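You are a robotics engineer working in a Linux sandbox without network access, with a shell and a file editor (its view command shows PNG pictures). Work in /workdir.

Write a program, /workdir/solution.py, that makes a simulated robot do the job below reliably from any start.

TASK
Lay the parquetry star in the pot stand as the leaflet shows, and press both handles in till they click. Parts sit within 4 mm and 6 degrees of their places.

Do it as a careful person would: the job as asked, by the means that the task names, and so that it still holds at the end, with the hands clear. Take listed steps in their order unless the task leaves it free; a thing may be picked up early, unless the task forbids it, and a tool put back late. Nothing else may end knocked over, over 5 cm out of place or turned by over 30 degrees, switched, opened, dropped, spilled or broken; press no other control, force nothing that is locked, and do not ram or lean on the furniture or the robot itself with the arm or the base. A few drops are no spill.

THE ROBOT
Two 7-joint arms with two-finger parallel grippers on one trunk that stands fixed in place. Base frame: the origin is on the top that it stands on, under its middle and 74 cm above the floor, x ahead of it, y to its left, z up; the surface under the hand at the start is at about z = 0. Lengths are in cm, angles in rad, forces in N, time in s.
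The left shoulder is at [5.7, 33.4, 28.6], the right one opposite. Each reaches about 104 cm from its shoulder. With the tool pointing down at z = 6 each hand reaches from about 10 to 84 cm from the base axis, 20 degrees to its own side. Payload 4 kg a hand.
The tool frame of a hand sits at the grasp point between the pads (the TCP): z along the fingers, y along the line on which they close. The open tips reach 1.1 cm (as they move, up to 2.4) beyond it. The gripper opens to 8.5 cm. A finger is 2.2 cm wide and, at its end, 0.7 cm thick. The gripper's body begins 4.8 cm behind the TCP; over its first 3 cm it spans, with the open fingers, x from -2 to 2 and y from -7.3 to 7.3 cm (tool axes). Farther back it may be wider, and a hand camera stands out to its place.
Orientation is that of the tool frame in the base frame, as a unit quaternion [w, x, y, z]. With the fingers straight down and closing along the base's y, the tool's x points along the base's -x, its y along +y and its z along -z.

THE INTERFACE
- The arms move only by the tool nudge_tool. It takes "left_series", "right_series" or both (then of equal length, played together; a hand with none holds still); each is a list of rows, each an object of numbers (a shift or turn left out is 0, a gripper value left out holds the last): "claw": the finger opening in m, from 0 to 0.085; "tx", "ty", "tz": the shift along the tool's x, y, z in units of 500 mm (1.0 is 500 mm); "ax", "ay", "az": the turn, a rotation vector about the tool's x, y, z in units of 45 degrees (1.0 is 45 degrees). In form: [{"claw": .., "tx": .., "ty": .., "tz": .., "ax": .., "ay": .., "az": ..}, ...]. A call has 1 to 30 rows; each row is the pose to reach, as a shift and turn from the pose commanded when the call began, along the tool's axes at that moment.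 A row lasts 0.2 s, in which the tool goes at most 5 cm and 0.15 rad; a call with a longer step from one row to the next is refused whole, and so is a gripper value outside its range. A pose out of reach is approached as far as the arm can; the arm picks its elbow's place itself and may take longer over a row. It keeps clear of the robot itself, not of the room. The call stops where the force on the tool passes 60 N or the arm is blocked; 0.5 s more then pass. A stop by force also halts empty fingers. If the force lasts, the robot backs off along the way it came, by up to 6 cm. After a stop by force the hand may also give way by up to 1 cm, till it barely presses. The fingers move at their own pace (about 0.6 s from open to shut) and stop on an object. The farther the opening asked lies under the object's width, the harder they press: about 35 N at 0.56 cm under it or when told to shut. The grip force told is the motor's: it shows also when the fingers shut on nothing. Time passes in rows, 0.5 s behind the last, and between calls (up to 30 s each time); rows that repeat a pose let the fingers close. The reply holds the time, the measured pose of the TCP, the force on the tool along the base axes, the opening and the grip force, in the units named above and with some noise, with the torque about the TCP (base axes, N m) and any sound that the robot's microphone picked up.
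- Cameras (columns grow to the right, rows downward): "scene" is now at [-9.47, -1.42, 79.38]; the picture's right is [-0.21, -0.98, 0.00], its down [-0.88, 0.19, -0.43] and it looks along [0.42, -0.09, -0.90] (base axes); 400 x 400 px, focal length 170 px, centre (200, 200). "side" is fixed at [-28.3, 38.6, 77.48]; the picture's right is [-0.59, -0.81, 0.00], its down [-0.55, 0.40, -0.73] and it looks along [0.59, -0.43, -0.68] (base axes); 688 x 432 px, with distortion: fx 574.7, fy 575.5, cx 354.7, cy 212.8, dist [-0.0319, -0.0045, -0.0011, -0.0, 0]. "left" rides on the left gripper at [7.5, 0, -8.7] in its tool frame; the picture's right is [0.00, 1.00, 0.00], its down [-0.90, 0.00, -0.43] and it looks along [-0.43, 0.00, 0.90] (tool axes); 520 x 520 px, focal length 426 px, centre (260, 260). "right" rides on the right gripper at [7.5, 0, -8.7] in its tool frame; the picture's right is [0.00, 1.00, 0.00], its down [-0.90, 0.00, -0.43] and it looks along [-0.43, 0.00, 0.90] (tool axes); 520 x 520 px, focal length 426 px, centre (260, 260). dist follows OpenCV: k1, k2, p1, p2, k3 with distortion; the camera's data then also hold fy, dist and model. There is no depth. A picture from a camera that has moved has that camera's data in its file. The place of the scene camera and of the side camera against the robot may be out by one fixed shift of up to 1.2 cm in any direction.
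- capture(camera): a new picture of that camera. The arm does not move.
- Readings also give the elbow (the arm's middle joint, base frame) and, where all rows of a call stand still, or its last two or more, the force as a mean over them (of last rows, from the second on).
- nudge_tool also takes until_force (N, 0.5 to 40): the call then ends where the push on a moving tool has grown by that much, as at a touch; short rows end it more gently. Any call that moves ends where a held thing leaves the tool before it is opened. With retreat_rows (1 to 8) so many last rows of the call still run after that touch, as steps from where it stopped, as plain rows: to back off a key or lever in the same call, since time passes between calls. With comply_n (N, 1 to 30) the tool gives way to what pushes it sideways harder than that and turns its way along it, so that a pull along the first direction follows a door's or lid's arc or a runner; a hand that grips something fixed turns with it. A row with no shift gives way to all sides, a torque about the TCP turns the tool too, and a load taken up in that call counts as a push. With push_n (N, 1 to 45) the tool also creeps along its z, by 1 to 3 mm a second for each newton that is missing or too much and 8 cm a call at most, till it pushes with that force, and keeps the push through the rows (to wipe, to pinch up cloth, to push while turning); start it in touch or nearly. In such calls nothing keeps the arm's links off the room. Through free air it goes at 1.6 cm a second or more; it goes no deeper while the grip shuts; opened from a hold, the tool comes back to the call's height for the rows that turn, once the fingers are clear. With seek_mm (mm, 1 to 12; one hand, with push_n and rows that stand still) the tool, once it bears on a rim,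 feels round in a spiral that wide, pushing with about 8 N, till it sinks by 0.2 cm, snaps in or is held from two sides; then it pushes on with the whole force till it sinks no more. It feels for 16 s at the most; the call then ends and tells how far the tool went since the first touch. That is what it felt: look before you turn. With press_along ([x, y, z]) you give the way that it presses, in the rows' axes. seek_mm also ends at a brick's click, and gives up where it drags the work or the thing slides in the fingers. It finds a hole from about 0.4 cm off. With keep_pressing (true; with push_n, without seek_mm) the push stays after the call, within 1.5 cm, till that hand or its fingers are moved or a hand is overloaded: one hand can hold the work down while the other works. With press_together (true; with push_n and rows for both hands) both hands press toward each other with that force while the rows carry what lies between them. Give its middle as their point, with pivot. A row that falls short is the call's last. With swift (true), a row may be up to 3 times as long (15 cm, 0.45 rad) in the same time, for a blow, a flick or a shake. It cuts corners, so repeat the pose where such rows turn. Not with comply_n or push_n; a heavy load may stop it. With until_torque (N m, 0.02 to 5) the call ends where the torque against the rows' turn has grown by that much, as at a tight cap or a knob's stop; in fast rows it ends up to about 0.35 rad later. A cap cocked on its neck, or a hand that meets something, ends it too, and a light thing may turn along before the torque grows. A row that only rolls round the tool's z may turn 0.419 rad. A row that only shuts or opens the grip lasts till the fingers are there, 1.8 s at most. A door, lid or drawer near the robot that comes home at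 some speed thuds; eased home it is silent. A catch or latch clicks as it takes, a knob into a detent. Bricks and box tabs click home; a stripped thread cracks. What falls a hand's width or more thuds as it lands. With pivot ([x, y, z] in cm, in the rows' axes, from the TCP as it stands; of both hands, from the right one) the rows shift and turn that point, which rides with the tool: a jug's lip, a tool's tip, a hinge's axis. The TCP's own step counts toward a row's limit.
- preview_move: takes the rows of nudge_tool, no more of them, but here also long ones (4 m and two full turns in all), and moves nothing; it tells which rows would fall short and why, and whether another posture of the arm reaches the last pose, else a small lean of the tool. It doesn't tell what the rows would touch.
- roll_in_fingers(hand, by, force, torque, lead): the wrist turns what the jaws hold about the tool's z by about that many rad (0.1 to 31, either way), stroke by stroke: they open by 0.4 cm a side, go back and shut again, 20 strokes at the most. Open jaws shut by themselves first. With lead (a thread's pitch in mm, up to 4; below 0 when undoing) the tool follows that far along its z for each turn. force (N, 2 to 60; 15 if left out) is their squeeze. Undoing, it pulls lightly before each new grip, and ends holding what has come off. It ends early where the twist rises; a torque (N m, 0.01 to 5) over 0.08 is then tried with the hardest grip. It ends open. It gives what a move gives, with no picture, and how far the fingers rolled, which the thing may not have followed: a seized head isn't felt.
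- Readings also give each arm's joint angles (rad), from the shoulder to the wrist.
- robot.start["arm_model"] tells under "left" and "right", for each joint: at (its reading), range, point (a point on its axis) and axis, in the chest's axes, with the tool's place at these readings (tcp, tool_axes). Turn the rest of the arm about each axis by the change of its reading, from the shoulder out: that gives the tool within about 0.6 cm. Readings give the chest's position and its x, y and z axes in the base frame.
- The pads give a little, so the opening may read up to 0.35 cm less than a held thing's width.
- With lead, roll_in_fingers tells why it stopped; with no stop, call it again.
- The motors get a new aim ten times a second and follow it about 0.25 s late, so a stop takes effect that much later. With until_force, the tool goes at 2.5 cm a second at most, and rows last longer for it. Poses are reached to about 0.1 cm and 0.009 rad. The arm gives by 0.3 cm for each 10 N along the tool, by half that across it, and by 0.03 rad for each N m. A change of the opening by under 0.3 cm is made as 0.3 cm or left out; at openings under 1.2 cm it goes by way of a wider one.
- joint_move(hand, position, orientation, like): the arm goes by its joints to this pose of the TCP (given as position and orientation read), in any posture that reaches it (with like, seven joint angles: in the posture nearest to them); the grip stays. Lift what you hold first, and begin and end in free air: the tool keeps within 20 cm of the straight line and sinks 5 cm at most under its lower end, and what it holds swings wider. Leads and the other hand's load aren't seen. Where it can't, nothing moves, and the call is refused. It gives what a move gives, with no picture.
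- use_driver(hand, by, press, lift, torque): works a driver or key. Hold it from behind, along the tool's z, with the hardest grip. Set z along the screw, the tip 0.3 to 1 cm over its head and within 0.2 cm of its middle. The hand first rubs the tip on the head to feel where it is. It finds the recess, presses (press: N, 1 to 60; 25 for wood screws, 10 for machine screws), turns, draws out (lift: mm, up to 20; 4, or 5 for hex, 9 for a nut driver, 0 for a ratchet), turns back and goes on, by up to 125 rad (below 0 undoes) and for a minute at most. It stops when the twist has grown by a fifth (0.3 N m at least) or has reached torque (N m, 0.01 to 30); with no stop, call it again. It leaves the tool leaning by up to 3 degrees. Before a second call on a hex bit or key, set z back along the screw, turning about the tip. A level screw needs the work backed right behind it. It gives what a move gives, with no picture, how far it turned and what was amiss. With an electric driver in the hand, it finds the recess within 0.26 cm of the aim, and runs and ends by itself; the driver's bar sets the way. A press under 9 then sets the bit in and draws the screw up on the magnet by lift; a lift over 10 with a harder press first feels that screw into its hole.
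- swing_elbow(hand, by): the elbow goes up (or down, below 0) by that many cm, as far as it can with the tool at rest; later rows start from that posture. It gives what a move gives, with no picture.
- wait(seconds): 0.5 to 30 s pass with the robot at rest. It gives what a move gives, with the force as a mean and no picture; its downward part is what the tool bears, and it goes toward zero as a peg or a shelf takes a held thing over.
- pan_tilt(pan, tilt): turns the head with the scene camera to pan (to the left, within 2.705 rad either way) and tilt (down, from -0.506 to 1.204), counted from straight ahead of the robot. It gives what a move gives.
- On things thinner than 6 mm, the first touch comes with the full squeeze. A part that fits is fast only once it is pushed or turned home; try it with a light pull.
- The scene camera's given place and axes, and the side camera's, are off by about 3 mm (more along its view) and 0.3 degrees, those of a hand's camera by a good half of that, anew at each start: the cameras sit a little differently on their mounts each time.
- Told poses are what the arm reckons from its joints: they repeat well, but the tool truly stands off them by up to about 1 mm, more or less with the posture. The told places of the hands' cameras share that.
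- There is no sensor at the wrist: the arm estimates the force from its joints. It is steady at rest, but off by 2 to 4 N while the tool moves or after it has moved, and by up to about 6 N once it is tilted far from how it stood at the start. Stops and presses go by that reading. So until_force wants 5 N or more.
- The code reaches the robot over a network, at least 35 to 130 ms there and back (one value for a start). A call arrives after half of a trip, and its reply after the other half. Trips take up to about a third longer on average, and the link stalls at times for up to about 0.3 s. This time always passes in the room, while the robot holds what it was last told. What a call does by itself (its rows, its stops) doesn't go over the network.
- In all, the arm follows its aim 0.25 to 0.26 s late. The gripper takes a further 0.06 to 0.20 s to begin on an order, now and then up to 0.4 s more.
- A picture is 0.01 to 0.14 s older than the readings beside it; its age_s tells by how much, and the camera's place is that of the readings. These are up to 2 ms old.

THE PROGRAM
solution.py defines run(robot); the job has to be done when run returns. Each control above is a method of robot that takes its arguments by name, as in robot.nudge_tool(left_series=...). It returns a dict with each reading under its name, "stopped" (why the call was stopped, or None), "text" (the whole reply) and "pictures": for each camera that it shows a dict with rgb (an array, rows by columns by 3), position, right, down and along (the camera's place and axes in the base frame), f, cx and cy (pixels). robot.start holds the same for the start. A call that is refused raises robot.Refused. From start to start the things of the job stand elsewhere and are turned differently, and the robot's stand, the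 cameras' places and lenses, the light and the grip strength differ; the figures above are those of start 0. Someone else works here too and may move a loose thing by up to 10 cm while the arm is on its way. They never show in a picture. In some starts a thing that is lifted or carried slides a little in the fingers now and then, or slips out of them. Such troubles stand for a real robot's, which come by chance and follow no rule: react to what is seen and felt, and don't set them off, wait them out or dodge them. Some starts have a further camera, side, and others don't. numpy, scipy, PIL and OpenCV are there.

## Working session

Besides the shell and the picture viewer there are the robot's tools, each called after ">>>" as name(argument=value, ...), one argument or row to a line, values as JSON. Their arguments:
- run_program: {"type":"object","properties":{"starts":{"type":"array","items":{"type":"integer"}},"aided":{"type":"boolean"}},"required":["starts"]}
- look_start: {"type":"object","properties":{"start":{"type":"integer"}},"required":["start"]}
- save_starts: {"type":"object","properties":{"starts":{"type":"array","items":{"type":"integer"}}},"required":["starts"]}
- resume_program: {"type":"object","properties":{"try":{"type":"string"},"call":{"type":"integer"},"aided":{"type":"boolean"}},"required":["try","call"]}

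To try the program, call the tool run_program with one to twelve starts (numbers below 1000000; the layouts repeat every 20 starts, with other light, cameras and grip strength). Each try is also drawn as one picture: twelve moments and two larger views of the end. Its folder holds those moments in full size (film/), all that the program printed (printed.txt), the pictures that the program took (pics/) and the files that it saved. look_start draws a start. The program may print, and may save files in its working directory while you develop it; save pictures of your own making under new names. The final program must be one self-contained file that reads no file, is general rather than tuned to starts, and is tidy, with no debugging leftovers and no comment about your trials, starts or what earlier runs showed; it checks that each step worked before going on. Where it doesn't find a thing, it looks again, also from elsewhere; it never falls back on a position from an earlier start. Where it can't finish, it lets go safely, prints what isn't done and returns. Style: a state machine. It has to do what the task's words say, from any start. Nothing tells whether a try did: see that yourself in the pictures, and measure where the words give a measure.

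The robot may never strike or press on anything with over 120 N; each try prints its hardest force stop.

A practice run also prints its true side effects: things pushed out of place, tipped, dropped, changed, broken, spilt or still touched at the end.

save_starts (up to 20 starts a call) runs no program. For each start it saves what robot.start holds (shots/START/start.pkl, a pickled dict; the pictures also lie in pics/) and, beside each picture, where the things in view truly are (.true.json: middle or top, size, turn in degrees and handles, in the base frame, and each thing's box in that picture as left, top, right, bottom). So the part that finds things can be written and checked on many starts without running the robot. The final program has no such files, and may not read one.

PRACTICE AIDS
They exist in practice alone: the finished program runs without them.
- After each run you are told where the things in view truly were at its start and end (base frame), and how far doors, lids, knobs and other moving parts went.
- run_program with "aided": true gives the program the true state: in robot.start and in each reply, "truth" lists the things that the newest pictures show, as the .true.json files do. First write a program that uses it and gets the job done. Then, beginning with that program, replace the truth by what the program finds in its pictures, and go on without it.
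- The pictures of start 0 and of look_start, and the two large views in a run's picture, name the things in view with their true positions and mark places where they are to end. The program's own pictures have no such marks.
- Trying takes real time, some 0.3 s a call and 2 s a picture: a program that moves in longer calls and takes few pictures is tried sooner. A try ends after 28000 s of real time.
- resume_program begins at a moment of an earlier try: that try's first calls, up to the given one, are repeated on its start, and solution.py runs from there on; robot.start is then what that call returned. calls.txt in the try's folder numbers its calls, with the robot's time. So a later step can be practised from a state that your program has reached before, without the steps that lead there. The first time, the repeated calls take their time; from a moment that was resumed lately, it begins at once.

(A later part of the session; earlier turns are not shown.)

```bash
cd /workdir && cat src/vision.py
```

```text
# ---------------------------------------------------------------- pictures and edge fitting

def box_corners(x, y, z):
    return np.array([(a, b, c) for a in x for b in y for c in z], float)


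def finger_solids(width):
    """Convex pieces, in the tool frame, that cover the fingers at this opening."""
    tip, half = finger_reach(width), width / 2
    solids = []
    for s in (-1, 1):
        pad = box_corners((-1.1, 1.1), (s * half, s * (half + 0.7)), (tip - 3.8, tip))
        back = box_corners((-0.9, 0.9), (s * half, s * (half + 1.35)), (tip - 4.0, tip - 0.6))
        joint = box_corners((-1.8, 1.8), (s * (half - 0.2), s * (half + 3.0)), (tip - 5.7, tip - 3.9))
        knuckle = box_corners((-2.0, 2.0), (s * 0.5, s * 7.0), (-7.5,))
        solids += [pad, back, joint, np.vstack([joint[::2], knuckle])]
    return solids


class View:
    """A hand camera's picture, with the camera's corrected place and the fingers masked out."""

    def __init__(self, picture, tool, width, mount, tint):
        axes = np.stack([picture["right"], picture["down"], picture["along"]], axis=1)
        self.camera = tool @ mount @ tool.inverse() @ Pose(picture["position"], axes)
        self.picture, self.tool, self.width, self.tint = picture, tool, width, tint
        self.f = float(picture["f"])
        self.centre = np.array([picture["cx"], picture["cy"]], float) - 0.5
        self.rgb = cv2.GaussianBlur(np.asarray(picture["rgb"], np.float32), (0, 0), 0.6)
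        self.whole = np.ones(self.rgb.shape[:2], np.uint8)
        self.free = self.without([tool(solid) for solid in finger_solids(width)], self.whole)

    def corrected(self, mount, tint):
        return View(self.picture, self.tool, self.width, mount, tint)

    def project(self, points):
        local = (np.asarray(points, float) - self.camera.p) @ self.camera.R
        return self.centre + self.f * local[..., :2] / np.maximum(local[..., 2:], 0.5)

    def back(self, pixel, z):
        """The point at the height z that shows at this pixel."""
        sight = self.camera.R @ np.append((pixel - self.centre) / self.f, 1)
        return self.camera.p + sight * (z - self.camera.p[2]) / min(sight[2], -0.05)

    def shows(self, points):
        """The share of the points that lie in the usable part of the picture."""
        return float(self.sees(self.project(points)).mean())

    def without(self, solids, mask=None, margin=3):
        """The mask of usable pixels, less those that the convex solids cover."""
        mask = (self.free if mask is None else mask).copy()
        for solid in solids:
            hull = cv2.convexHull(np.clip(self.project(solid), -3000, 3000).round().astype(np.int32))
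            cv2.fillConvexPoly(mask, hull, 0)
            cv2.polylines(mask, [hull], True, 0, max(1, 2 * margin))
        return mask

    def sample(self, image, uv, mode=cv2.INTER_LINEAR):
        grid = np.asarray(uv, np.float32).reshape(-1, uv.shape[-2], 2)
        values = cv2.remap(image, grid[..., 0], grid[..., 1], mode)
        return values.reshape(uv.shape[:-1] + image.shape[2:])

    def sees(self, uv, mask=None):
        return self.sample(self.free if mask is None else mask, uv, cv2.INTER_NEAREST) > 0

    def tones(self, rgb):
        """Brightness, red over green and green over blue, as logarithms against the grey board."""
        log = np.log(rgb + 4) - self.tint
        return np.stack([log[..., 1], log[..., 0] - log[..., 1], log[..., 1] - log[..., 2]], axis=-1)


class Edges:
    """The steps that a picture shows near a model's edges, which are cut into short pieces."""

    POINTS, PEAKS = 10, 5

    def __init__(self, view, pose, segments, reach, mask=None, image=None, piece=22.0):
        """With an `image`, only steps count at which it falls from a segment's left to its right."""
        self.view = view
        ends = pose(segments)
        pixels = view.project(ends)
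        counts = np.clip(np.round(np.linalg.norm(pixels[:, 1] - pixels[:, 0], axis=1) / piece), 1, 20).astype(int)
        self.source = np.repeat(np.arange(len(ends)), counts)
        rank = np.concatenate([np.arange(n) for n in counts])
        t = (rank[:, None] + (np.arange(self.POINTS) + 0.5) / self.POINTS) / counts[self.source, None]
        a, b = ends[self.source, :1], ends[self.source, 1:]
        points = a + t[..., None] * (b - a)
        uv = view.project(points)
        along = unit(uv[:, -1] - uv[:, 0])
        normal = np.stack([-along[:, 1], along[:, 0]], axis=1)
        offsets = np.arange(-np.ceil(reach) - 2, np.ceil(reach) + 3)
        grid = uv[:, :, None] + offsets[:, None] * normal[:, None, None]
        seen = view.sees(grid, mask)
        values = view.sample(view.rgb if image is None else image[..., None], grid)
        both = seen[:, :, 2:] & seen[:, :, :-2]
        number = both.sum(axis=1)
        share = both[..., None] / np.maximum(number, 1)[:, None, :, None]
        slope = ((values[:, :, 2:] - values[:, :, :-2]) / 2 * share).sum(axis=1)
        if image is None:
            size = np.linalg.norm(slope, axis=-1) / np.sqrt(3)
            contrast = size / ((values[:, :, 1:-1] * share).sum(axis=1).mean(axis=-1) + 20)
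        else:
            size = contrast = np.maximum(0, -slope[..., 0])
        good = number >= 0.6 * self.POINTS
        left, mid, right = size[:, :-2], size[:, 1:-1], size[:, 2:]
        peak = (mid > left) & (mid >= right) & good[:, :-2] & good[:, 1:-1] & good[:, 2:]
        place = offsets[2:-2] + 0.5 * (left - right) / np.minimum(left - 2 * mid + right, -1e-9)
        weight = peak * contrast[:, 1:-1] ** 2 / (contrast[:, 1:-1] ** 2 + 0.025 ** 2)
        weight *= 0.7 + 0.3 * size[:, 1:-1] / ((size * good).max(axis=1, keepdims=True) + 1e-9)
        best = np.argsort(-weight, axis=1)[:, :self.PEAKS]
        keep = good[:, good.shape[1] // 2]
        self.place = np.take_along_axis(np.where(peak, place, 0), best, axis=1)[keep]
        self.weight = np.take_along_axis(weight, best, axis=1)[keep]
        self.point, self.normal, self.source = points.mean(axis=1)[keep], normal[keep], self.source[keep]
        self.shown = float(keep.mean())

    def gains(self, origin, axes):
        """Pixels that each piece moves across itself for a shift along, and a turn about, the axes."""
        motions = [np.broadcast_to(a, self.point.shape) for a in axes.T]
        motions += [np.cross(a, self.point - origin) for a in axes.T]
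        here = self.view.project(self.point)
        return np.stack([np.sum((self.view.project(self.point + 1e-3 * m) - here) * self.normal, axis=1) / 1e-3
                         for m in motions], axis=1)


class Fit:
    """A fitted pose, the share of its visible edges that were found, and its spread in six ways."""

    def __init__(self, pose, match=0.0, shown=0.0, spread=np.full(6, np.inf)):
        self.pose, self.match, self.shown, self.spread = pose, match, shown, spread


def fit_pose(guess, find_edges, sigma, axes=np.eye(3), reaches=(12, 5, 3)):
    """Moves a model until its edges lie on those in the pictures.

    find_edges(pose, reach) gives a list of Edges; sigma tells how far the guess may be out, as
    shifts along and turns about the axes (0 holds it); reaches are the search widths in pixels.
    """
    sigma = np.asarray(sigma, float)
    random = np.random.default_rng(0)
    state, pose = np.zeros(6), guess
    for reach in reaches:
        found = find_edges(pose, reach)
        if sum(len(e.point) for e in found) < 4:
            return Fit(guess)
        gain = np.vstack([e.gains(pose.p, axes) for e in found]) * sigma
        place, weight = np.vstack([e.place for e in found]), np.vstack([e.weight for e in found])
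        tries = random.normal(size=(48, 6)) * np.minimum(1, 0.45 * reach / (np.abs(gain).max(axis=0) + 1e-9))
        tries[0] = 0
        for blur in np.geomspace(max(0.8, reach / 5), max(0.8, reach / 12), 8):
            miss = place - (tries @ gain.T)[..., None]
            likely = weight * np.exp(-0.5 * (miss / blur) ** 2)
            share = likely / (likely.sum(axis=2, keepdims=True) + 0.12) / blur ** 2
            curvature = np.einsum("sn,ni,nj->sij", share.sum(axis=2), gain, gain) + np.eye(6)
            pull = (share * miss).sum(axis=2) @ gain - (state + tries)
            tries += np.linalg.solve(curvature, pull[..., None])[..., 0]
        miss = place - (tries @ gain.T)[..., None]
        likely = (weight * np.exp(-0.5 * (miss / blur) ** 2)).max(axis=2)
        best = np.argmax(np.log(likely + 0.12).sum(axis=1) - 0.5 * np.sum((state + tries) ** 2, axis=1))
        state += tries[best]
        step = tries[best] * sigma
        pose = Pose(pose.p + axes @ step[:3], turn(axes @ step[3:]) @ pose.R)
    match = (weight * (np.abs(miss[best]) < 1.6)).max(axis=1).mean()
    spread = np.sqrt(np.diag(np.linalg.inv(curvature[best]))) * sigma
    return Fit(pose, float(match), float(np.mean([e.shown for e in found])), spread)


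def ring(points, z=None):
    """The sides of a closed outline as segments."""
    points = np.asarray(points, float)
    if z is not None:
        points = np.column_stack([points, np.full(len(points), z)])
    return np.stack([points, np.roll(points, -1, axis=0)], axis=1)


def trimmed(segments, cut):
    way = unit(segments[:, 1] - segments[:, 0])
    return np.stack([segments[:, 0] + cut * way, segments[:, 1] - cut * way], axis=1)


def prism_edges(outline, bottom, bevel, eye):
    """The edges that show from `eye` on a prism whose top lies at z = 0, left of its outline."""
    sides = ring(outline, 0.0)
    edges = []
    for side, out in zip(sides, np.cross(unit(sides[:, 1] - sides[:, 0]), UP)):
        sight = eye - side.mean(axis=0)
        facing = sight @ out / max(sight[2], 1e-3)
        if facing > 0 and bottom is not None:
            edges.append(side + bottom * UP)
        if facing > 0.12 or bottom is None:
            edges.append(side - bevel / 2 * (out + UP))
        elif facing <= 0:
            edges.append(side - bevel * (UP if facing > -1 else out))
    return np.array(edges)


def fit_model(guess, views, edges, sigma, axes=np.eye(3), reaches=(12, 5, 3), hiding=()):
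    """fit_pose for a model given as edges(eye), in views in which some solids may hide it."""
    masks = [view.without(hiding) for view in views]
    return fit_pose(guess, lambda pose, reach: [Edges(view, pose, edges(pose.inverse()(view.camera.p)), reach, mask)
                                                for view, mask in zip(views, masks)], sigma, axes, reaches)


class Grid:
    """Square cells over a part of the table; rows run along x, columns along y."""

    def __init__(self, low, high, cell):
        self.low, self.cell = np.array(low[:2], float), cell
        self.xy = np.stack(np.meshgrid(np.arange(low[0], high[0], cell), np.arange(low[1], high[1], cell),
                                       indexing="ij"), axis=-1)
        self.shape = self.xy.shape[:2]

    def index(self, points):
        cells = np.round((np.asarray(points)[..., :2] - self.low) / self.cell).astype(int)
        return np.clip(cells[..., 0], 0, self.shape[0] - 1), np.clip(cells[..., 1], 0, self.shape[1] - 1)

    def cover(self, outline):
        """Which cells lie inside the outline."""
        corners = (np.asarray(outline)[:, 1::-1] - self.low[::-1]) / self.cell
        return cv2.fillPoly(np.zeros(self.shape, np.uint8), [np.round(corners * 16).astype(np.int32)], 1, shift=4) > 0

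    def from_above(self, view, z):
        """The view's colours on the level z, and which cells it sees."""
        uv = view.project(np.dstack([self.xy, np.full(self.shape, z)]))
        return view.sample(view.rgb, uv), view.sees(uv)

    def mosaic(self, views, z, measure):
        """The mean over the views of measure(tones); 0 where none sees."""
        total, count = np.zeros(self.shape), np.zeros(self.shape)
        for view in views:
            rgb, seen = self.from_above(view, z)
            total += seen * measure(view.tones(rgb))
            count += seen
        return (total / np.maximum(count, 1)).astype(np.float32)

    def search(self, image, inside, around, yaws):
        """For each cell the best contrast between the outlines `inside` and what else `around` covers, and its yaw."""
        half = self.cell * np.ceil(np.linalg.norm(around, axis=1).max() / self.cell)
        patch = Grid((-half, -half), (half + self.cell / 2,) * 2, self.cell)
        scores = []
        for yaw in yaws:
            R = rot_z(yaw)[:2, :2]
            core = np.any([patch.cover(outline @ R.T) for outline in inside], axis=0)
            rest = patch.cover(around @ R.T) & ~core
            kernel = (core / core.sum() - rest / rest.sum()).astype(np.float32)
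            scores.append(cv2.filter2D(image, -1, kernel, borderType=cv2.BORDER_CONSTANT))
        return np.max(scores, axis=0), np.asarray(yaws)[np.argmax(scores, axis=0)]

    def peaks(self, score, yaw, z, floor, apart):
        """Poses at the score's local maxima over `floor`, the best first."""
        top = (score >= ndimage.maximum_filter(score, 2 * int(apart / self.cell) + 1)) & (score > floor)
        cells = sorted(zip(*np.nonzero(top)), key=lambda cell: -score[cell])
        return [Pose([*self.xy[cell], z], rot_z(yaw[cell])) for cell in cells]
```

```bash
cd /workdir && cat src/parts.py
```

```text
# ---------------------------------------------------------------- the things of the job

def rectangle(x0, x1, y0, y1):
    return np.array([(x0, y0), (x1, y0), (x1, y1), (x0, y1)], float)


def polygon(radius, corners):
    return np.array([radius * heading(2 * np.pi * k / corners)[:2] for k in range(corners)])


def prism(outline, bottom, top=0.0):
    return np.vstack([ring(outline, z)[:, 0] for z in (bottom, top)])


def rod(*rings):
    """Points on circles about the z axis, each given by its height and radius."""
    return np.vstack([ring(polygon(radius, 14), z)[:, 0] for z, radius in rings])


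TABLE = Grid((4, -76), (70, 78), 0.4)
BOARD, BOARD_TOP = rectangle(-13.5, 13.5, -35, 35), 0.9
HOLDERS, HOLDER_TOP = [rectangle(-4, 4, y - 1.25, y + 1.25) for y in (-31.2, 31.2)], 2.3
LEAFLET = np.array([(x, y, z) for x, z in ((0, 0), (19.3, 0), (19.3, 26.5)) for y in (-21, 21)])

STAND_TOP, STAND_DEPTH, STAND_HEIGHT = 2.6, 0.68, 1.7
RIM_INSIDE, RIM_OUTSIDE = polygon(8.44, 6), polygon(9.78, 6)
TABS = [s * rectangle(-3.98, 3.98, 8.47, 11.15) for s in (1, -1)]
HOLE_LINE, PEG_SPACING = 9.81, 4.8

TILE, TILE_WIDTH, TILE_THICKNESS = polygon(1, 4) * [3.52, 2.03], 3.55, 1.3

BAR_LENGTH, BAR_WIDTH, COLLAR, PEG_END = 7.0, 1.2, 2.9, 4.0
HANDLE = [rod((-3.5, 0.33), (-3.23, 0.6), (3.23, 0.6), (3.5, 0.33)) @ rot_x(np.pi / 2)]
HANDLE += [piece + (0, side * PEG_SPACING / 2, 0) for side in (-1, 1) for piece in (
    rod((0, 0.37), (-COLLAR, 0.37)), rod((-2.42, 0.37), (-2.68, 0.65), (-COLLAR, 0.65)),
    rod((-COLLAR, 0.23), (0.08 - PEG_END, 0.23), (-PEG_END, 0.15)))]


def finger_edges(width):
    tip, edges = finger_reach(width), []
    for s in (-1, 1):
        inner, rubber, outer = s * (width / 2 + np.array([0, 0.142, 0.654]))
        edges += [[(1.1, outer, tip - 3.5), (1.1, outer, tip - 0.45)],
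                  [(1.1, rubber, tip - 3.5), (1.1, rubber, tip - 0.45)],
                  [(1.1, rubber + 0.06 * s, tip - 3.75), (1.1, outer - 0.04 * s, tip - 3.75)],
                  [(-1.1, inner, tip - 3.55), (-1.1, inner, tip - 0.6)],
                  [(0.6, inner, tip), (-0.5, inner, tip)]]
    return np.array(edges)


def camera_mount(views):
    """How a hand camera sits off its told place, from the fingers in the mean of its pictures."""
    view = copy.copy(views[0])
    view.rgb, view.free = np.mean([v.rgb for v in views], axis=0), view.whole
    told = Pose(view.camera.p, view.tool.R)
    edges = (told.inverse() @ view.tool)(finger_edges(view.width))
    fit = fit_model(told, [view], lambda eye: edges, [0.17] * 3 + [0.002] * 3, told.R, (20, 6, 3))
    return view.tool.inverse() @ told @ fit.pose.inverse() @ view.tool, fit.match


def board_tint(views):
    """A camera's colour for the grey board, which is the cooler of the two colours near the robot."""
    tops = [TABLE.from_above(view, BOARD_TOP) for view in views]
    log = np.log(np.vstack([rgb[seen & (TABLE.xy[..., 0] < 40)] for rgb, seen in tops]) + 4)
    warm = np.clip((log[:, 0] - log[:, 2] + 1) * 80, 0, 255).astype(np.uint8)
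    cool = warm < np.median(warm[warm >= np.percentile(warm, 50)]) - 30
    return np.median(log[cool], axis=0)


def warmth(tones):
    """1 on wood, 0 on the grey board and on paper."""
    return np.clip((tones[..., 1] + tones[..., 2] - 0.15) / 0.25, 0, 1)


def find_board(views):
    score, yaw = TABLE.search(TABLE.mosaic(views, BOARD_TOP, lambda t: 0.5 - warmth(t)), [BOARD],
                              BOARD + 2 * np.sign(BOARD), rad(np.arange(-20, 21, 2)))
    for guess in TABLE.peaks(score, yaw, BOARD_TOP, 0.3, 30)[:1]:
        return fit_model(guess, views, lambda eye: ring(BOARD, 0.0), [0.5, 0.5, 0, 0, 0, 0.02]).pose
    return None


def find_leaflet(views, board):
    """The middle of the leaflet's lower edge, with x pointing to its back."""
    paper = TABLE.mosaic(views, 0.0, lambda t: (t[..., 0] > -0.3) * (1 - warmth(t)))
    paper[TABLE.cover(board(ring(BOARD + 0.5 * np.sign(BOARD), 0.0)[:, 0]))] = 0
    score, yaw = TABLE.search(paper, [rectangle(0, 2.4, -21, 21)], rectangle(-2.4, 2.4, -24, 24),
                              board.yaw + rad(np.arange(-30, 31, 1.5)))
    edges = LEAFLET[[(0, 1), (0, 4), (1, 5)],]
    for guess in TABLE.peaks(score, yaw, 0.0, 0.35, 30)[:1]:
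        return fit_model(guess, views, lambda eye: edges, [0.4, 0.7, 0, 0, 0, 0.02]).pose
    return None


def stand_edges(eye):
    outer = prism_edges(RIM_OUTSIDE, -STAND_HEIGHT, 0.03, eye)
    edges = [trimmed(outer[np.abs(outer[:, 0, 1] - outer[:, 1, 1]) > 1], 0.3),
             trimmed(prism_edges(RIM_INSIDE[::-1], -STAND_DEPTH, 0.03, eye), 0.3)]
    for tab in TABS:
        sides = prism_edges(tab, -STAND_HEIGHT, 0.03, eye)
        edges.append(trimmed(sides[np.abs(sides[:, :, 1]).mean(axis=1) > 9], 0.15))
    edges += [ring(polygon(0.32, 6) + (x * PEG_SPACING / 2, y * HOLE_LINE), 0.0) for x in (-1, 1) for y in (-1, 1)]
    return np.vstack(edges)


def fit_stand(guess, views, hiding=(), slack=0.25):
    fit = fit_model(guess, views, stand_edges, [slack, slack, 0.12, 0.002, 0.002, slack / 8],
                    reaches=(6 + 40 * slack, 5, 3), hiding=hiding)
    fit.pose = Pose(fit.pose.p, rot_z(fit.pose.yaw))
    return fit


def find_stand(views, yaw=0.0):
    """The stand's fit, with its x axis the nearer of the two ways to `yaw`."""
    score, yaws = TABLE.search(TABLE.mosaic(views, STAND_TOP, warmth), [RIM_OUTSIDE, *TABS], polygon(13, 16),
                               yaw + rad(np.arange(-90, 90, 4)))
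    fits = [fit_stand(guess, views, slack=0.5) for guess in TABLE.peaks(score, yaws, STAND_TOP, 0.2, 6)[:3]]
    return max((fit for fit in fits if fit.match > 0.55), key=lambda fit: fit.match, default=None)


def tile_edges(eye):
    return trimmed(prism_edges(TILE, -TILE_THICKNESS, 0.08, eye), 0.3)


def tile_top_edges(eye):
    return trimmed(prism_edges(TILE, None, 0.12, eye), 0.3)


def tile_colour(pose, views, hiding=()):
    """The colour of most of the face of a tile at this pose, or None."""
    spots = pose([a * np.append(TILE[0], 0) + b * np.append(TILE[1], 0)
                  for a in np.linspace(-0.7, 0.7, 9) for b in np.linspace(-0.7, 0.7, 9) if abs(a) + abs(b) < 0.75])
    tones = []
    for view in views:
        uv = view.project(spots)
        tones += list(view.tones(view.sample(cv2.blur(view.rgb, (5, 5)), uv))[view.sees(uv, view.without(hiding))])
    if len(tones) < 10:
        return None
    bright, red, yellow = np.transpose(tones)
    shares = {"red": (red - yellow > 0.38) & (red > 0.42),
              "black": (abs(red - yellow - 0.11) < 0.085) & (red < 0.24) & (bright < 0.4),
              "cream": (abs(red - yellow + 0.05) < 0.075) & (abs(red + yellow - 0.31) < 0.14) & (bright > -0.45)}
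    colour = max(shares, key=lambda name: shares[name].mean())
    return colour if shares[colour].mean() > 0.6 else None


def stands_out(pose, views):
    """Whether a tile at this pose differs from what lies beside it along all the sides that are seen."""
    sides = trimmed(ring(TILE, 0.0), 0.6)
    along = sides[:, 1:] - sides[:, :1]
    spots, out = sides[:, :1] + np.linspace(0, 1, 9)[:, None] * along, np.cross(unit(along), UP)
    contrast = np.full(4, -1.0)
    for view in views:
        inner, outer = (np.hstack([view.project(pose(spots + k * out)) for k in ks]) for ks in ((-.35, -.6), (.25, .5)))
        steps = (view.tones(view.sample(view.rgb, inner)) - view.tones(view.sample(view.rgb, outer))) * [0.3, 1, 1]
        for k, seen in enumerate(view.sees(inner) & view.sees(outer)):
            if seen.mean() > 0.4:
                contrast[k] = max(contrast[k], np.linalg.norm(np.median(steps[k][seen], axis=0)))
    return np.all(np.abs(contrast) > 0.045)


def tile_guesses(view, z=2.0):
    """Places where the view shows four edges in the shape of a tile."""
    middle = view.back(view.centre, z)
    half = 0.7 * np.linalg.norm(middle - view.camera.p)
    grid = Grid(middle - half, middle + half, 0.15)
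    rgb, seen = grid.from_above(view, z)
    seen = cv2.erode(seen.astype(np.uint8), np.ones((3, 3)))[..., None]
    log = np.log(rgb + 20)
    dx, dy = (cv2.Sobel(log, -1, *order, scale=1 / 8) * seen for order in ((0, 1), (1, 0)))
    angles, lines = rad(np.arange(0, 180, 7.5)), []
    for angle in angles:
        c, s = np.cos(angle), np.sin(angle)
        ends = np.round(16 * (10 + 10 * np.array([[s, c], [-s, -c]]))).astype(int).tolist()
        kernel = cv2.line(np.zeros((21, 21), np.uint8), *ends, 255, 1, cv2.LINE_AA, 4).astype(np.float32)
        slope = cv2.filter2D(c * dy - s * dx, -1, kernel / kernel.sum())
        size = np.mean(slope ** 2, axis=-1)
        lines.append(cv2.dilate(size / (size + 0.035 ** 2), np.ones((3, 3))))
    scores = []
    for k, angle in enumerate(angles):
        sides = []
        for turned in (-4, 4):
            way = heading(angle - rad(7.5 * turned))[:2] * np.linalg.norm(TILE[0] - TILE[1]) / 2
            for shift in (way, -way):
                sides.append(np.roll(lines[(k + turned) % len(lines)], np.round(shift / grid.cell).astype(int), (0, 1)))
        scores.append((np.mean(sides, axis=0) + np.min(sides, axis=0)) / 2)
    return grid.peaks(np.max(scores, axis=0), angles[np.argmax(scores, axis=0)], z, 0.3, 1.2)


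def fit_tile(guess, views, flat=False, edges=tile_edges, hiding=(), reaches=(12, 5, 3)):
    sigma = [0.3, 0.3, 0.06, 0, 0, 0.1] if flat else [0.3, 0.3, 0.4, 0.17, 0.17, 0.1]
    return fit_model(guess, views, edges, sigma, reaches=reaches, hiding=hiding)


def silhouette(solids, eye):
    """The outline of convex solids as seen from `eye`, as segments with the solids on their left."""
    axes = turn(swing(UP, unit(np.vstack(solids).mean(axis=0) - eye)))

    def flat(points):
        local = (points - eye) @ axes
        return (100 * local[..., :2] / local[..., 2:]).astype(np.float32)

    hulls = [solid[cv2.convexHull(flat(solid), returnPoints=False)[::-1, 0]] for solid in solids]
    edges = []
    for hull in hulls:
        others = [flat(other) for other in hulls if other is not hull]
        for a, b in ring(hull):
            cuts = np.linspace(a, b, 2 + int(np.linalg.norm(b - a) / 0.6))
            edges += [pair for pair in zip(cuts, cuts[1:]) if all(
                cv2.pointPolygonTest(other, flat(np.mean(pair, axis=0)).tolist(), True) < -0.3 for other in others)]
    return np.array(edges)


def brassness(tones):
    return np.clip((tones[..., 2] - tones[..., 1] - 0.15) / 0.3, 0, 1)


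def brass_pixels(view):
    brass = (brassness(view.tones(view.rgb)) > 0.5) & (view.free > 0) & (view.rgb[..., 0] > 25)
    return ndimage.binary_fill_holes(ndimage.binary_opening(brass, np.ones((3, 3))))


def handle_overlap(pose, view, brass):
    """How well a handle at this pose covers the brass pixels about it, and only those."""
    covered = view.free - view.without([pose(solid) for solid in HANDLE], margin=0)
    x, y, w, h = cv2.boundingRect(covered)
    window = np.s_[max(0, y - 15):y + h + 15, max(0, x - 15):x + w + 15]
    covered, brass = covered[window] > 0, brass[window]
    return (covered & brass).sum() / max(1, (covered | brass).sum())


def handle_guesses(view, level):
    """For each large patch of brass, the poses of a lying or standing handle that cover it best."""
    brass = brass_pixels(view)
    labels, count = ndimage.label(ndimage.binary_dilation(brass, iterations=3))
    for label in range(1, count + 1):
        rows, columns = np.nonzero(brass & (labels == label))
        if len(rows) < 200:
            continue
        pixel = np.array([columns.mean(), rows.mean()])
        ground = level(view.back(pixel, 1.5))[0]
        poses = []
        for tilt, height, middle in ((0, 2.9, 0.6), (70, 0.9, 1.0), (90, 0.6, 1.0), (115, 0.6, 1.0)):
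            for yaw in rad(np.arange(0, 360 if tilt else 180, 10)):
                R = rot_z(yaw) @ rot_y(rad(tilt))
                poses.append(Pose(view.back(pixel, ground + height) + middle * R[:, 2], R))
        ranked = sorted(((handle_overlap(pose, view, brass), pose) for pose in poses), key=lambda pair: -pair[0])
        if ranked[0][0] > 0.35:
            yield [pose for _, pose in ranked[:4]]


def fit_handle(guess, views, sigma=(0.4, 0.4, 0.4, 0.2, 0.2, 0.2), axes=np.eye(3), reaches=(12, 5, 3)):
    images = [brassness(view.tones(view.rgb)) for view in views]

    def find_edges(pose, reach):
        outlines = [silhouette(HANDLE, pose.inverse()(view.camera.p)) for view in views]
        return [Edges(view, pose, outline, reach, image=shown) for view, outline, image in zip(views, outlines, images)
                for shown in ((image, None) if reach > 4 else (None,))]

    return fit_pose(guess, find_edges, sigma, axes, reaches)
```

```bash
cd /workdir && cat src/scene.py src/plan.py
```

```text
# ---------------------------------------------------------------- what is where

ORDER = ("cream", "black", "red", "handle")
HALF_TURN = Pose([0, 0, 0], rot_z(np.pi))


def lattice(x, y, z, step):
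    axes = [np.linspace(a, b, 1 + int(np.ceil(abs(b - a) / step))) for a, b in (x, y, z)]
    return np.stack(np.meshgrid(*axes), axis=-1).reshape(-1, 3)


HAND_BODY = np.vstack([lattice((-2.6, 2.6), (-8, 8), (-9.5, -3), 2.2), lattice((6, 10.6), (-2, 2), (-12, -7.7), 2.2),
                       lattice((-6, -3), (-2.5, 2.5), (-12.5, -7.7), 2.5), lattice((3, 8.6), (-5.2, 5.2), (-17, -13), 2.7),
                       lattice((-4.5, 4.5), (-4.5, 4.5), (-35, -10), 3)])


@functools.cache
def hand_points(width):
    """Points that fill the hand at this opening, in the tool frame."""
    tip, half = finger_reach(width), width / 2
    finger = np.vstack([lattice((-0.85, 0.85), (half, half + 0.66), (tip, tip), 0.45),
                        lattice((-1.1, 1.1), (half, half + 0.66), (tip - 3.7, tip - 0.25), 0.7),
                        lattice((-0.8, 0.8), (half + 1.35, half + 1.35), (tip - 3.9, tip - 1.1), 0.8),
                        lattice((-1.8, 1.8), (half, half + 3), (tip - 5.7, tip - 3.9), 1.5)])
    return np.vstack([finger, finger * [1, -1, 1], HAND_BODY])


class Room:
    """Convex obstacles on the table."""

    def __init__(self, solids):
        self.solids = [(s.min(axis=0), s.max(axis=0), ConvexHull(s).equations) for s in solids]

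    def gap(self, points, enough=3.0):
        """The least distance of the points from the table and the obstacles, up to `enough`."""
        gap = min(enough, points[:, 2].min())
        for low, high, planes in self.solids:
            near = points[np.all((points > low - gap - 1) & (points < high + gap + 1), axis=1)] if gap > -1 else ()
            if len(near):
                gap = min(gap, (near @ planes[:, :3].T + planes[:, 3]).max(axis=1).min())
        return gap


class Thing:
    """A tile (origin: the middle of its top, x along it) or a handle (the bar's middle, y along it, pegs at -z)."""

    def __init__(self, kind, pose):
        self.kind, self.pose, self.failures = kind, pose, 0
        self.is_handle = kind == "handle"

    def solids(self):
        return [self.pose(solid) for solid in (HANDLE if self.is_handle else [prism(TILE, -TILE_THICKNESS)])]

    def points(self):
        """Points on the thing, in its own frame."""
        if self.is_handle:
            return np.vstack([HANDLE[0] * [1, 0.4, 1], *HANDLE])[::2]
        outline = np.vstack([np.linspace(a, b, 5) for a, b in ring(TILE)])
        return prism(np.vstack([outline, outline / 2]), -TILE_THICKNESS)


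class Place:
    """Where a part belongs, in the stand's frame."""

    def __init__(self, kind, pose):
        self.kind, self.pose = kind, pose
        self.filled, self.clicked, self.nudges = False, False, 0


def leaflet_pattern():
    """A cream and black star, red tiles between its points and a handle on each tab.

    The tiles are set about a millimetre toward the middle, which keeps them off the rim.
    """
    top = TILE_THICKNESS - STAND_DEPTH
    rings = (("cream", (-90, 30, 150), 3.6, 0), ("black", (90, -30, -150), 3.6, 0), ("red", range(0, 360, 60), 6.22, 90))
    return ([Place(kind, Pose(radius * heading(rad(angle)) + top * UP, rot_z(rad(angle + across))))
             for kind, angles, radius, across in rings for angle in angles]
            + [Place("handle", Pose((0, side * HOLE_LINE, COLLAR), rot_z(np.pi / 2))) for side in (-1, 1)])


class Scene:
    """The board, the leaflet, the stand with its places, and the loose parts."""

    def __init__(self, arms):
        self.posts = [np.array([0.0, 0.0, 0.0])] + [arm.shoulder * [1, 1, 0] for arm in arms]
        self.board = self.leaflet = self.stand = None
        self.places, self.loose = leaflet_pattern(), []

    def laid(self):
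        return [Thing(place.kind, self.stand @ place.pose) for place in self.places if place.filled]

    def open_places(self):
        """The places of the step that is due."""
        for kind in ORDER:
            places = [place for place in self.places if place.kind == kind and not place.filled]
            if places:
                return places
        return []

    def room(self, without=None):
        solids = [self.board(prism(BOARD, -BOARD_TOP)), self.leaflet(LEAFLET),
                  *(self.board(prism(holder, 0, HOLDER_TOP - BOARD_TOP)) for holder in HOLDERS),
                  *(self.stand(prism(outline, -STAND_HEIGHT)) for outline in (RIM_OUTSIDE, *TABS)),
                  *(post + prism(polygon(6, 8), 0, 12) for post in self.posts)]
        return Room(solids + [s for thing in self.laid() + self.loose if thing is not without for s in thing.solids()])

    def level(self, points):
        """The heights of what a loose part would lie on at these points."""
        layers = [(self.board, BOARD, BOARD_TOP), *((self.board, holder, HOLDER_TOP) for holder in HOLDERS),
                  *((self.stand, outline, STAND_TOP) for outline in (RIM_OUTSIDE, *TABS)),
                  (self.stand, RIM_INSIDE, STAND_TOP - STAND_DEPTH),
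                  *((tile.pose, 1.04 * TILE, STAND_TOP - STAND_DEPTH + TILE_THICKNESS)
                    for tile in self.laid() if not tile.is_handle)]
        points = np.atleast_2d(points)
        heights = np.zeros(len(points))
        for frame, outline, z in layers:
            inside = [cv2.pointPolygonTest(outline.astype(np.float32), p[:2].tolist(), False) > 0
                      for p in frame.inverse()(points)]
            heights[inside] = z
        return heights

    def on_leaflet(self, p, view):
        """Whether the leaflet is what the view shows at this point."""
        return not view.sees(view.project(p[None]), view.without([self.leaflet(LEAFLET)], view.whole))[0]

    def over_stand(self, thing):
        x, y, _ = self.stand.inverse()(thing.pose.p)
        return np.hypot(x, y) < 10 or (abs(x) < 6 and abs(y) < 13)

    def refit_stand(self, views, hiding=(), slack=0.25):
        fit = fit_stand(self.stand, views, [*hiding, *(s for thing in self.laid() for s in thing.solids())], slack)
        if fit.match < 0.62 or fit.shown < 0.12:
            return False
        self.stand = fit.pose
        return True

    def locate_tile(self, guess, views):
        """The fit of a loose tile near the guess: flat on what is under it, unless the pictures show otherwise."""
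        free = fit_tile(guess, views)
        under = self.level(free.pose(ring(0.8 * TILE, 0.0)[:, 0]))
        ground = self.level(free.pose.p)[0]
        if under.max() > ground + 0.1:
            return free
        eye = views[-1].camera.p
        p = eye + (free.pose.p - eye) * (ground + TILE_THICKNESS - eye[2]) / (free.pose.p[2] - eye[2])
        flat = fit_tile(Pose(p, rot_z(free.pose.yaw)), views, flat=True)
        return flat if flat.match > free.match - (0.15 if under.min() == ground else 0.05) else free

    def find_tiles(self, views):
        found, tried = [], [tile.pose for tile in self.laid() if not tile.is_handle]
        for view in views:
            for guess in tile_guesses(view):
                pixel = view.project(guess.p)
                guess = Pose(view.back(pixel, max(2.0, self.level(guess.p)[0] + 1.0)), guess.R)
                near = [w for w in views if w.shows(guess(ring(TILE, 0.0)[:, 0])) >= 0.5]
                if (not near or self.on_leaflet(guess.p, view) or not tile_colour(guess, [view])
                        or any(flat_distance(guess.p, pose.p) < 0.8 for pose in tried)):
                    continue
                fit = self.locate_tile(guess, [w for w in near if w is not view] + [view])
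                colour = tile_colour(fit.pose, near)
                if colour and fit.match > 0.62 and fit.shown > 0.45 and stands_out(fit.pose, near):
                    tried.append(fit.pose)
                    found.append((fit.match * np.sqrt(fit.shown), Thing(colour, fit.pose)))
        tiles = []
        for _, tile in sorted(found, key=lambda pair: -pair[0]):
            if not any(self.same(tile, other) for other in tiles + self.laid()):
                tiles.append(tile)
        return tiles

    def find_handles(self, views):
        handles, brass = [], [brass_pixels(view) for view in views]
        for view in views:
            for guesses in handle_guesses(view, self.level):
                middle = guesses[0].p
                if self.on_leaflet(middle, view) or any(self.same(Thing("handle", guesses[0]), other)
                                                        for other in handles + self.laid()):
                    continue
                near = [k for k, w in enumerate(views) if w.shows(guesses[0](np.vstack(HANDLE))) > 0.5]
                rated = []
                for guess in guesses if near else ():
                    fit = fit_handle(guess, [views[k] for k in near])
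                    overlap = np.mean([handle_overlap(fit.pose, views[k], brass[k]) for k in near])
                    rated.append((fit.match * overlap, fit.pose))
                score, pose = max(rated, key=lambda pair: pair[0], default=(0, None))
                if score > 0.3:
                    handles.append(Thing("handle", pose))
        return handles

    @staticmethod
    def same(a, b):
        if a.is_handle or b.is_handle:
            return a.kind == b.kind and flat_distance(a.pose.p, b.pose.p) < 3
        return a.kind == b.kind and flat_distance(a.pose.p, b.pose.p) < 2.5 and abs(a.pose.p[2] - b.pose.p[2]) < 1.0

    def scan(self, views):
        """Brings the list of loose parts up to date with what the views show."""
        found = self.find_tiles(views) + self.find_handles(views)
        unseen = []
        for old in self.loose:
            shown = max(view.shows(old.pose(old.points())) for view in views)
            twins = [new for new in found if self.same(old, new)]
            if twins:
                twins[0].failures = old.failures
                if shown < 0.9:
                    twins[0].pose = old.pose
            elif shown < 0.9:
                unseen.append(old)
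        self.loose = unseen + found


# ---------------------------------------------------------------- choosing grips and places

class Grip:
    """A way to hold a part: the tool's pose in the part's frame, and the finger openings."""

    def __init__(self, tool, width, opening, cost=0.0, fits=True):
        self.tool, self.width, self.opening, self.cost = tool, width, opening, cost
        self.fits = fits


def tile_grips():
    """By the top of two opposite sides, so that the finger tips stay above the tiles already laid;
    or deeper and aslant, only to move a tile that is hard to reach."""
    grips, reach = [], finger_reach(TILE_WIDTH)
    for yaw in rad([30, -30, 150, -150]):
        for slide, depth, opening, cost in ((0, 0.5, 4.7, 0), (0, 0.5, 4.1, 0.5), (0, 0.35, 4.3, 1.5),
                                            (0.7, 0.5, 4.1, 2), (-0.7, 0.5, 4.1, 2)):
            grips.append(Grip(hand_down(slide * heading(yaw) + (reach - depth) * UP, yaw), TILE_WIDTH, opening, cost))
        for pitch in rad([-30, -18, 18, 30]):
            tool = hand_down((abs(np.sin(pitch)) - 0.95) * UP, yaw, pitch).backed(reach)
            grips.append(Grip(tool, TILE_WIDTH, 4.6, fits=False))
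    return grips


def handle_grips():
    """By the bar's ends, which leaves the pegs in view to be fitted; or across the bar, only to move it."""
    grips = []
    for side in (0, np.pi):
        for slant in (52, 61, 70):
            R = hand_down([0, 0, 0], side, -rad(slant)).R
            tool = Pose(-R @ [0.5, 0, finger_reach(BAR_LENGTH) - 0.22], R)
            grips.append(Grip(tool, BAR_LENGTH, 8.3, abs(slant - 61) / 60))
        for slant, pitch, (depth, opening) in itertools.product(
                rad([0, 50, -50, 70, -70, 90, -90, 110, -110, 130, -130]), rad([0, -22, 22]), ((0.4, 2.8), (0.2, 2.2))):
            R = rot_y(slant) @ hand_down([0, 0, 0], side + np.pi / 2, pitch).R
            tool = Pose(-R[:, 2] * (finger_reach(BAR_WIDTH) - depth + 0.7 * abs(pitch)), R)
            grips.append(Grip(tool, BAR_WIDTH, opening, 2 - 4 * depth + 2 * abs(pitch), fits=False))
    return grips


TILE_GRIPS, HANDLE_GRIPS = tile_grips(), handle_grips()


class Task:
    """One part's trip: the arm, the grip, and its place in the stand or a spot to put it down."""

    def __init__(self, cost, arm, thing, grip, place=None, goal=None):
        self.cost, self.arm, self.thing, self.grip, self.place, self.goal = cost, arm, thing, grip, place, goal
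        self.hold = grip.tool.inverse()

    def grasp(self):
        return self.thing.pose @ self.grip.tool

    def tool_for(self, pose):
        """The tool's pose that puts the held part at this pose."""
        return pose @ self.hold.inverse()


class Planner:
    def __init__(self, scene, arms):
        self.scene, self.arms = scene, arms
        self.refused = set()

    def strain(self, arm, tool):
        return max(arm.strain(tool), arm.strain(tool.moved(5 * UP)))

    def graspable(self, thing, grip, room):
        """Whether the hand has room to come in and shut."""
        tool = thing.pose @ grip.tool
        way_in = [tool.backed(d)(hand_points(grip.opening + 0.3)) for d in (0, 1, 3, 6)]
        return room.gap(tool(hand_points(grip.width)), 0.1) > 0 and room.gap(np.vstack(way_in), 0.1) > 0.06

    def grasps(self, thing, room, to_fit=False):
        """The tasks, without a goal yet, by which the part can be taken up; the best first."""
        tasks = []
        for grip in HANDLE_GRIPS if thing.is_handle else TILE_GRIPS:
            tool = thing.pose @ grip.tool
            lean = np.pi - tool.tilt
            if lean < rad(75 if thing.is_handle and grip.fits else 42) and (grip.fits or not to_fit):
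                tasks += [Task(self.strain(arm, tool) + grip.cost + (0 if grip.fits else 2 * lean), arm, thing, grip)
                          for arm in self.arms if (arm, thing, grip) not in self.refused]
        return (task for task in sorted(tasks, key=lambda task: task.cost)
                if task.cost < np.inf and self.graspable(thing, task.grip, room))

    def fittings(self, task, places, room):
        """The ways in which the task's grip can bring its part to one of the places."""
        ways = []
        for place in places if task.grip.fits else ():
            for pose in (place.pose, place.pose @ HALF_TURN):
                goal = self.scene.stand @ pose
                tool = task.tool_for(goal.moved((0 if task.thing.is_handle else 0.8) * UP))
                strain = self.strain(task.arm, tool)
                if (strain < np.inf and (task.arm, place, round(tool.yaw)) not in self.refused
                        and room.gap(tool(hand_points(task.grip.opening)), 0.2) > 0.1):
                    ways.append(Task(task.cost + strain, task.arm, task.thing, task.grip, place, pose))
        return ways

    def direct(self, things, places):
        """The best task that brings one of the parts to one of the places; places with few ways go first."""
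        ways = []
        for thing in things:
            room = self.scene.room(without=thing)
            for task in self.grasps(thing, room, to_fit=True):
                if any(way.thing is thing and way.arm is task.arm and way.cost < task.cost - 0.3 for way in ways):
                    continue
                task.cost += 3 * thing.failures + 0.01 * flat_distance(thing.pose.p, self.scene.stand.p)
                ways += self.fittings(task, places, room)
        arms = {place: len({way.arm for way in ways if way.place is place}) for place in places}
        return min(ways, key=lambda way: way.cost + 1.5 * arms[way.place], default=None)

    def spots(self, near, room):
        """Free, level spots on the board or the table, the nearest first."""
        points = lattice((20, 41), (-39, 39), (0, 0), 3) + [0, self.scene.board.p[1], 0]
        patch = ring(np.vstack([polygon(5.5, 12), polygon(3, 6), polygon(0.5, 3)]), 0.0)[:, 0]
        for p in sorted(points, key=lambda p: flat_distance(p, near)):
            levels = self.scene.level(p + patch)
            if np.ptp(levels) == 0 and levels[0] <= BOARD_TOP and room.gap(p + patch + (levels[0] + 0.8) * UP) > 0.7:
                yield p + levels[0] * UP

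    def set_aside(self, task, places):
        """The task with a free spot for its goal, from which the part can then be brought to one of the places."""
        thing, room = task.thing, self.scene.room(without=task.thing)
        tool, ways = task.grasp(), []
        for count, p in enumerate(self.spots(thing.pose.p, room)):
            for yaw in rad(np.arange(0, 360, 45)):
                if thing.is_handle:
                    poses = [Pose(p + 0.65 * UP, rot_z(yaw) @ rot_y(side * np.pi / 2)) for side in (-1, 1)]
                    goal = min(poses, key=lambda pose: task.tool_for(pose).R[2, 2])
                else:
                    goal = Pose(p + TILE_THICKNESS * UP, rot_z(yaw))
                tool = task.tool_for(goal.moved(0.2 * UP))
                cost = self.strain(task.arm, tool)
                if cost > 1.5 or room.gap(tool(hand_points(task.grip.width + 0.8)), 0.1) < 0.05:
                    continue
                later = Thing(thing.kind, goal)
                onward = [way.cost for first in self.grasps(later, room, to_fit=True)
                          for way in self.fittings(first, places, room)] if places else []
                if onward or not places:
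                    ways.append((cost + min(onward, default=0) + 0.1 * count, goal))
            if ways and min(cost for cost, _ in ways) < 0.6 + 0.3 * count:
                break
        if not ways:
            return None
        aside = Task(task.cost, task.arm, thing, task.grip, goal=min(ways, key=lambda way: way[0])[1])
        aside.hold = task.hold
        return aside

    def detour(self, things, places):
        """A task that moves one of the parts to where it can be taken better."""
        for thing in sorted(things, key=lambda thing: thing.failures):
            for task in itertools.islice(self.grasps(thing, self.scene.room(without=thing)), 3):
                aside = self.set_aside(task, places)
                if aside:
                    return aside
        return None

    def next_task(self):
        scene = self.scene
        places = scene.open_places()
        due = [thing for thing in scene.loose if thing.kind == places[0].kind]
        strays = [thing for thing in scene.loose if scene.over_stand(thing)]
        if strays:
            return (self.direct([thing for thing in strays if thing in due], places) if len(strays) == 1 else None
                    ) or self.detour(strays, [])
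        neighbours = [thing for thing in scene.loose if thing not in due
                      and any(flat_distance(thing.pose.p, other.pose.p) < 8 for other in due)]
        return self.direct(due, places) or self.detour(due, places) or self.detour(neighbours, [])
```

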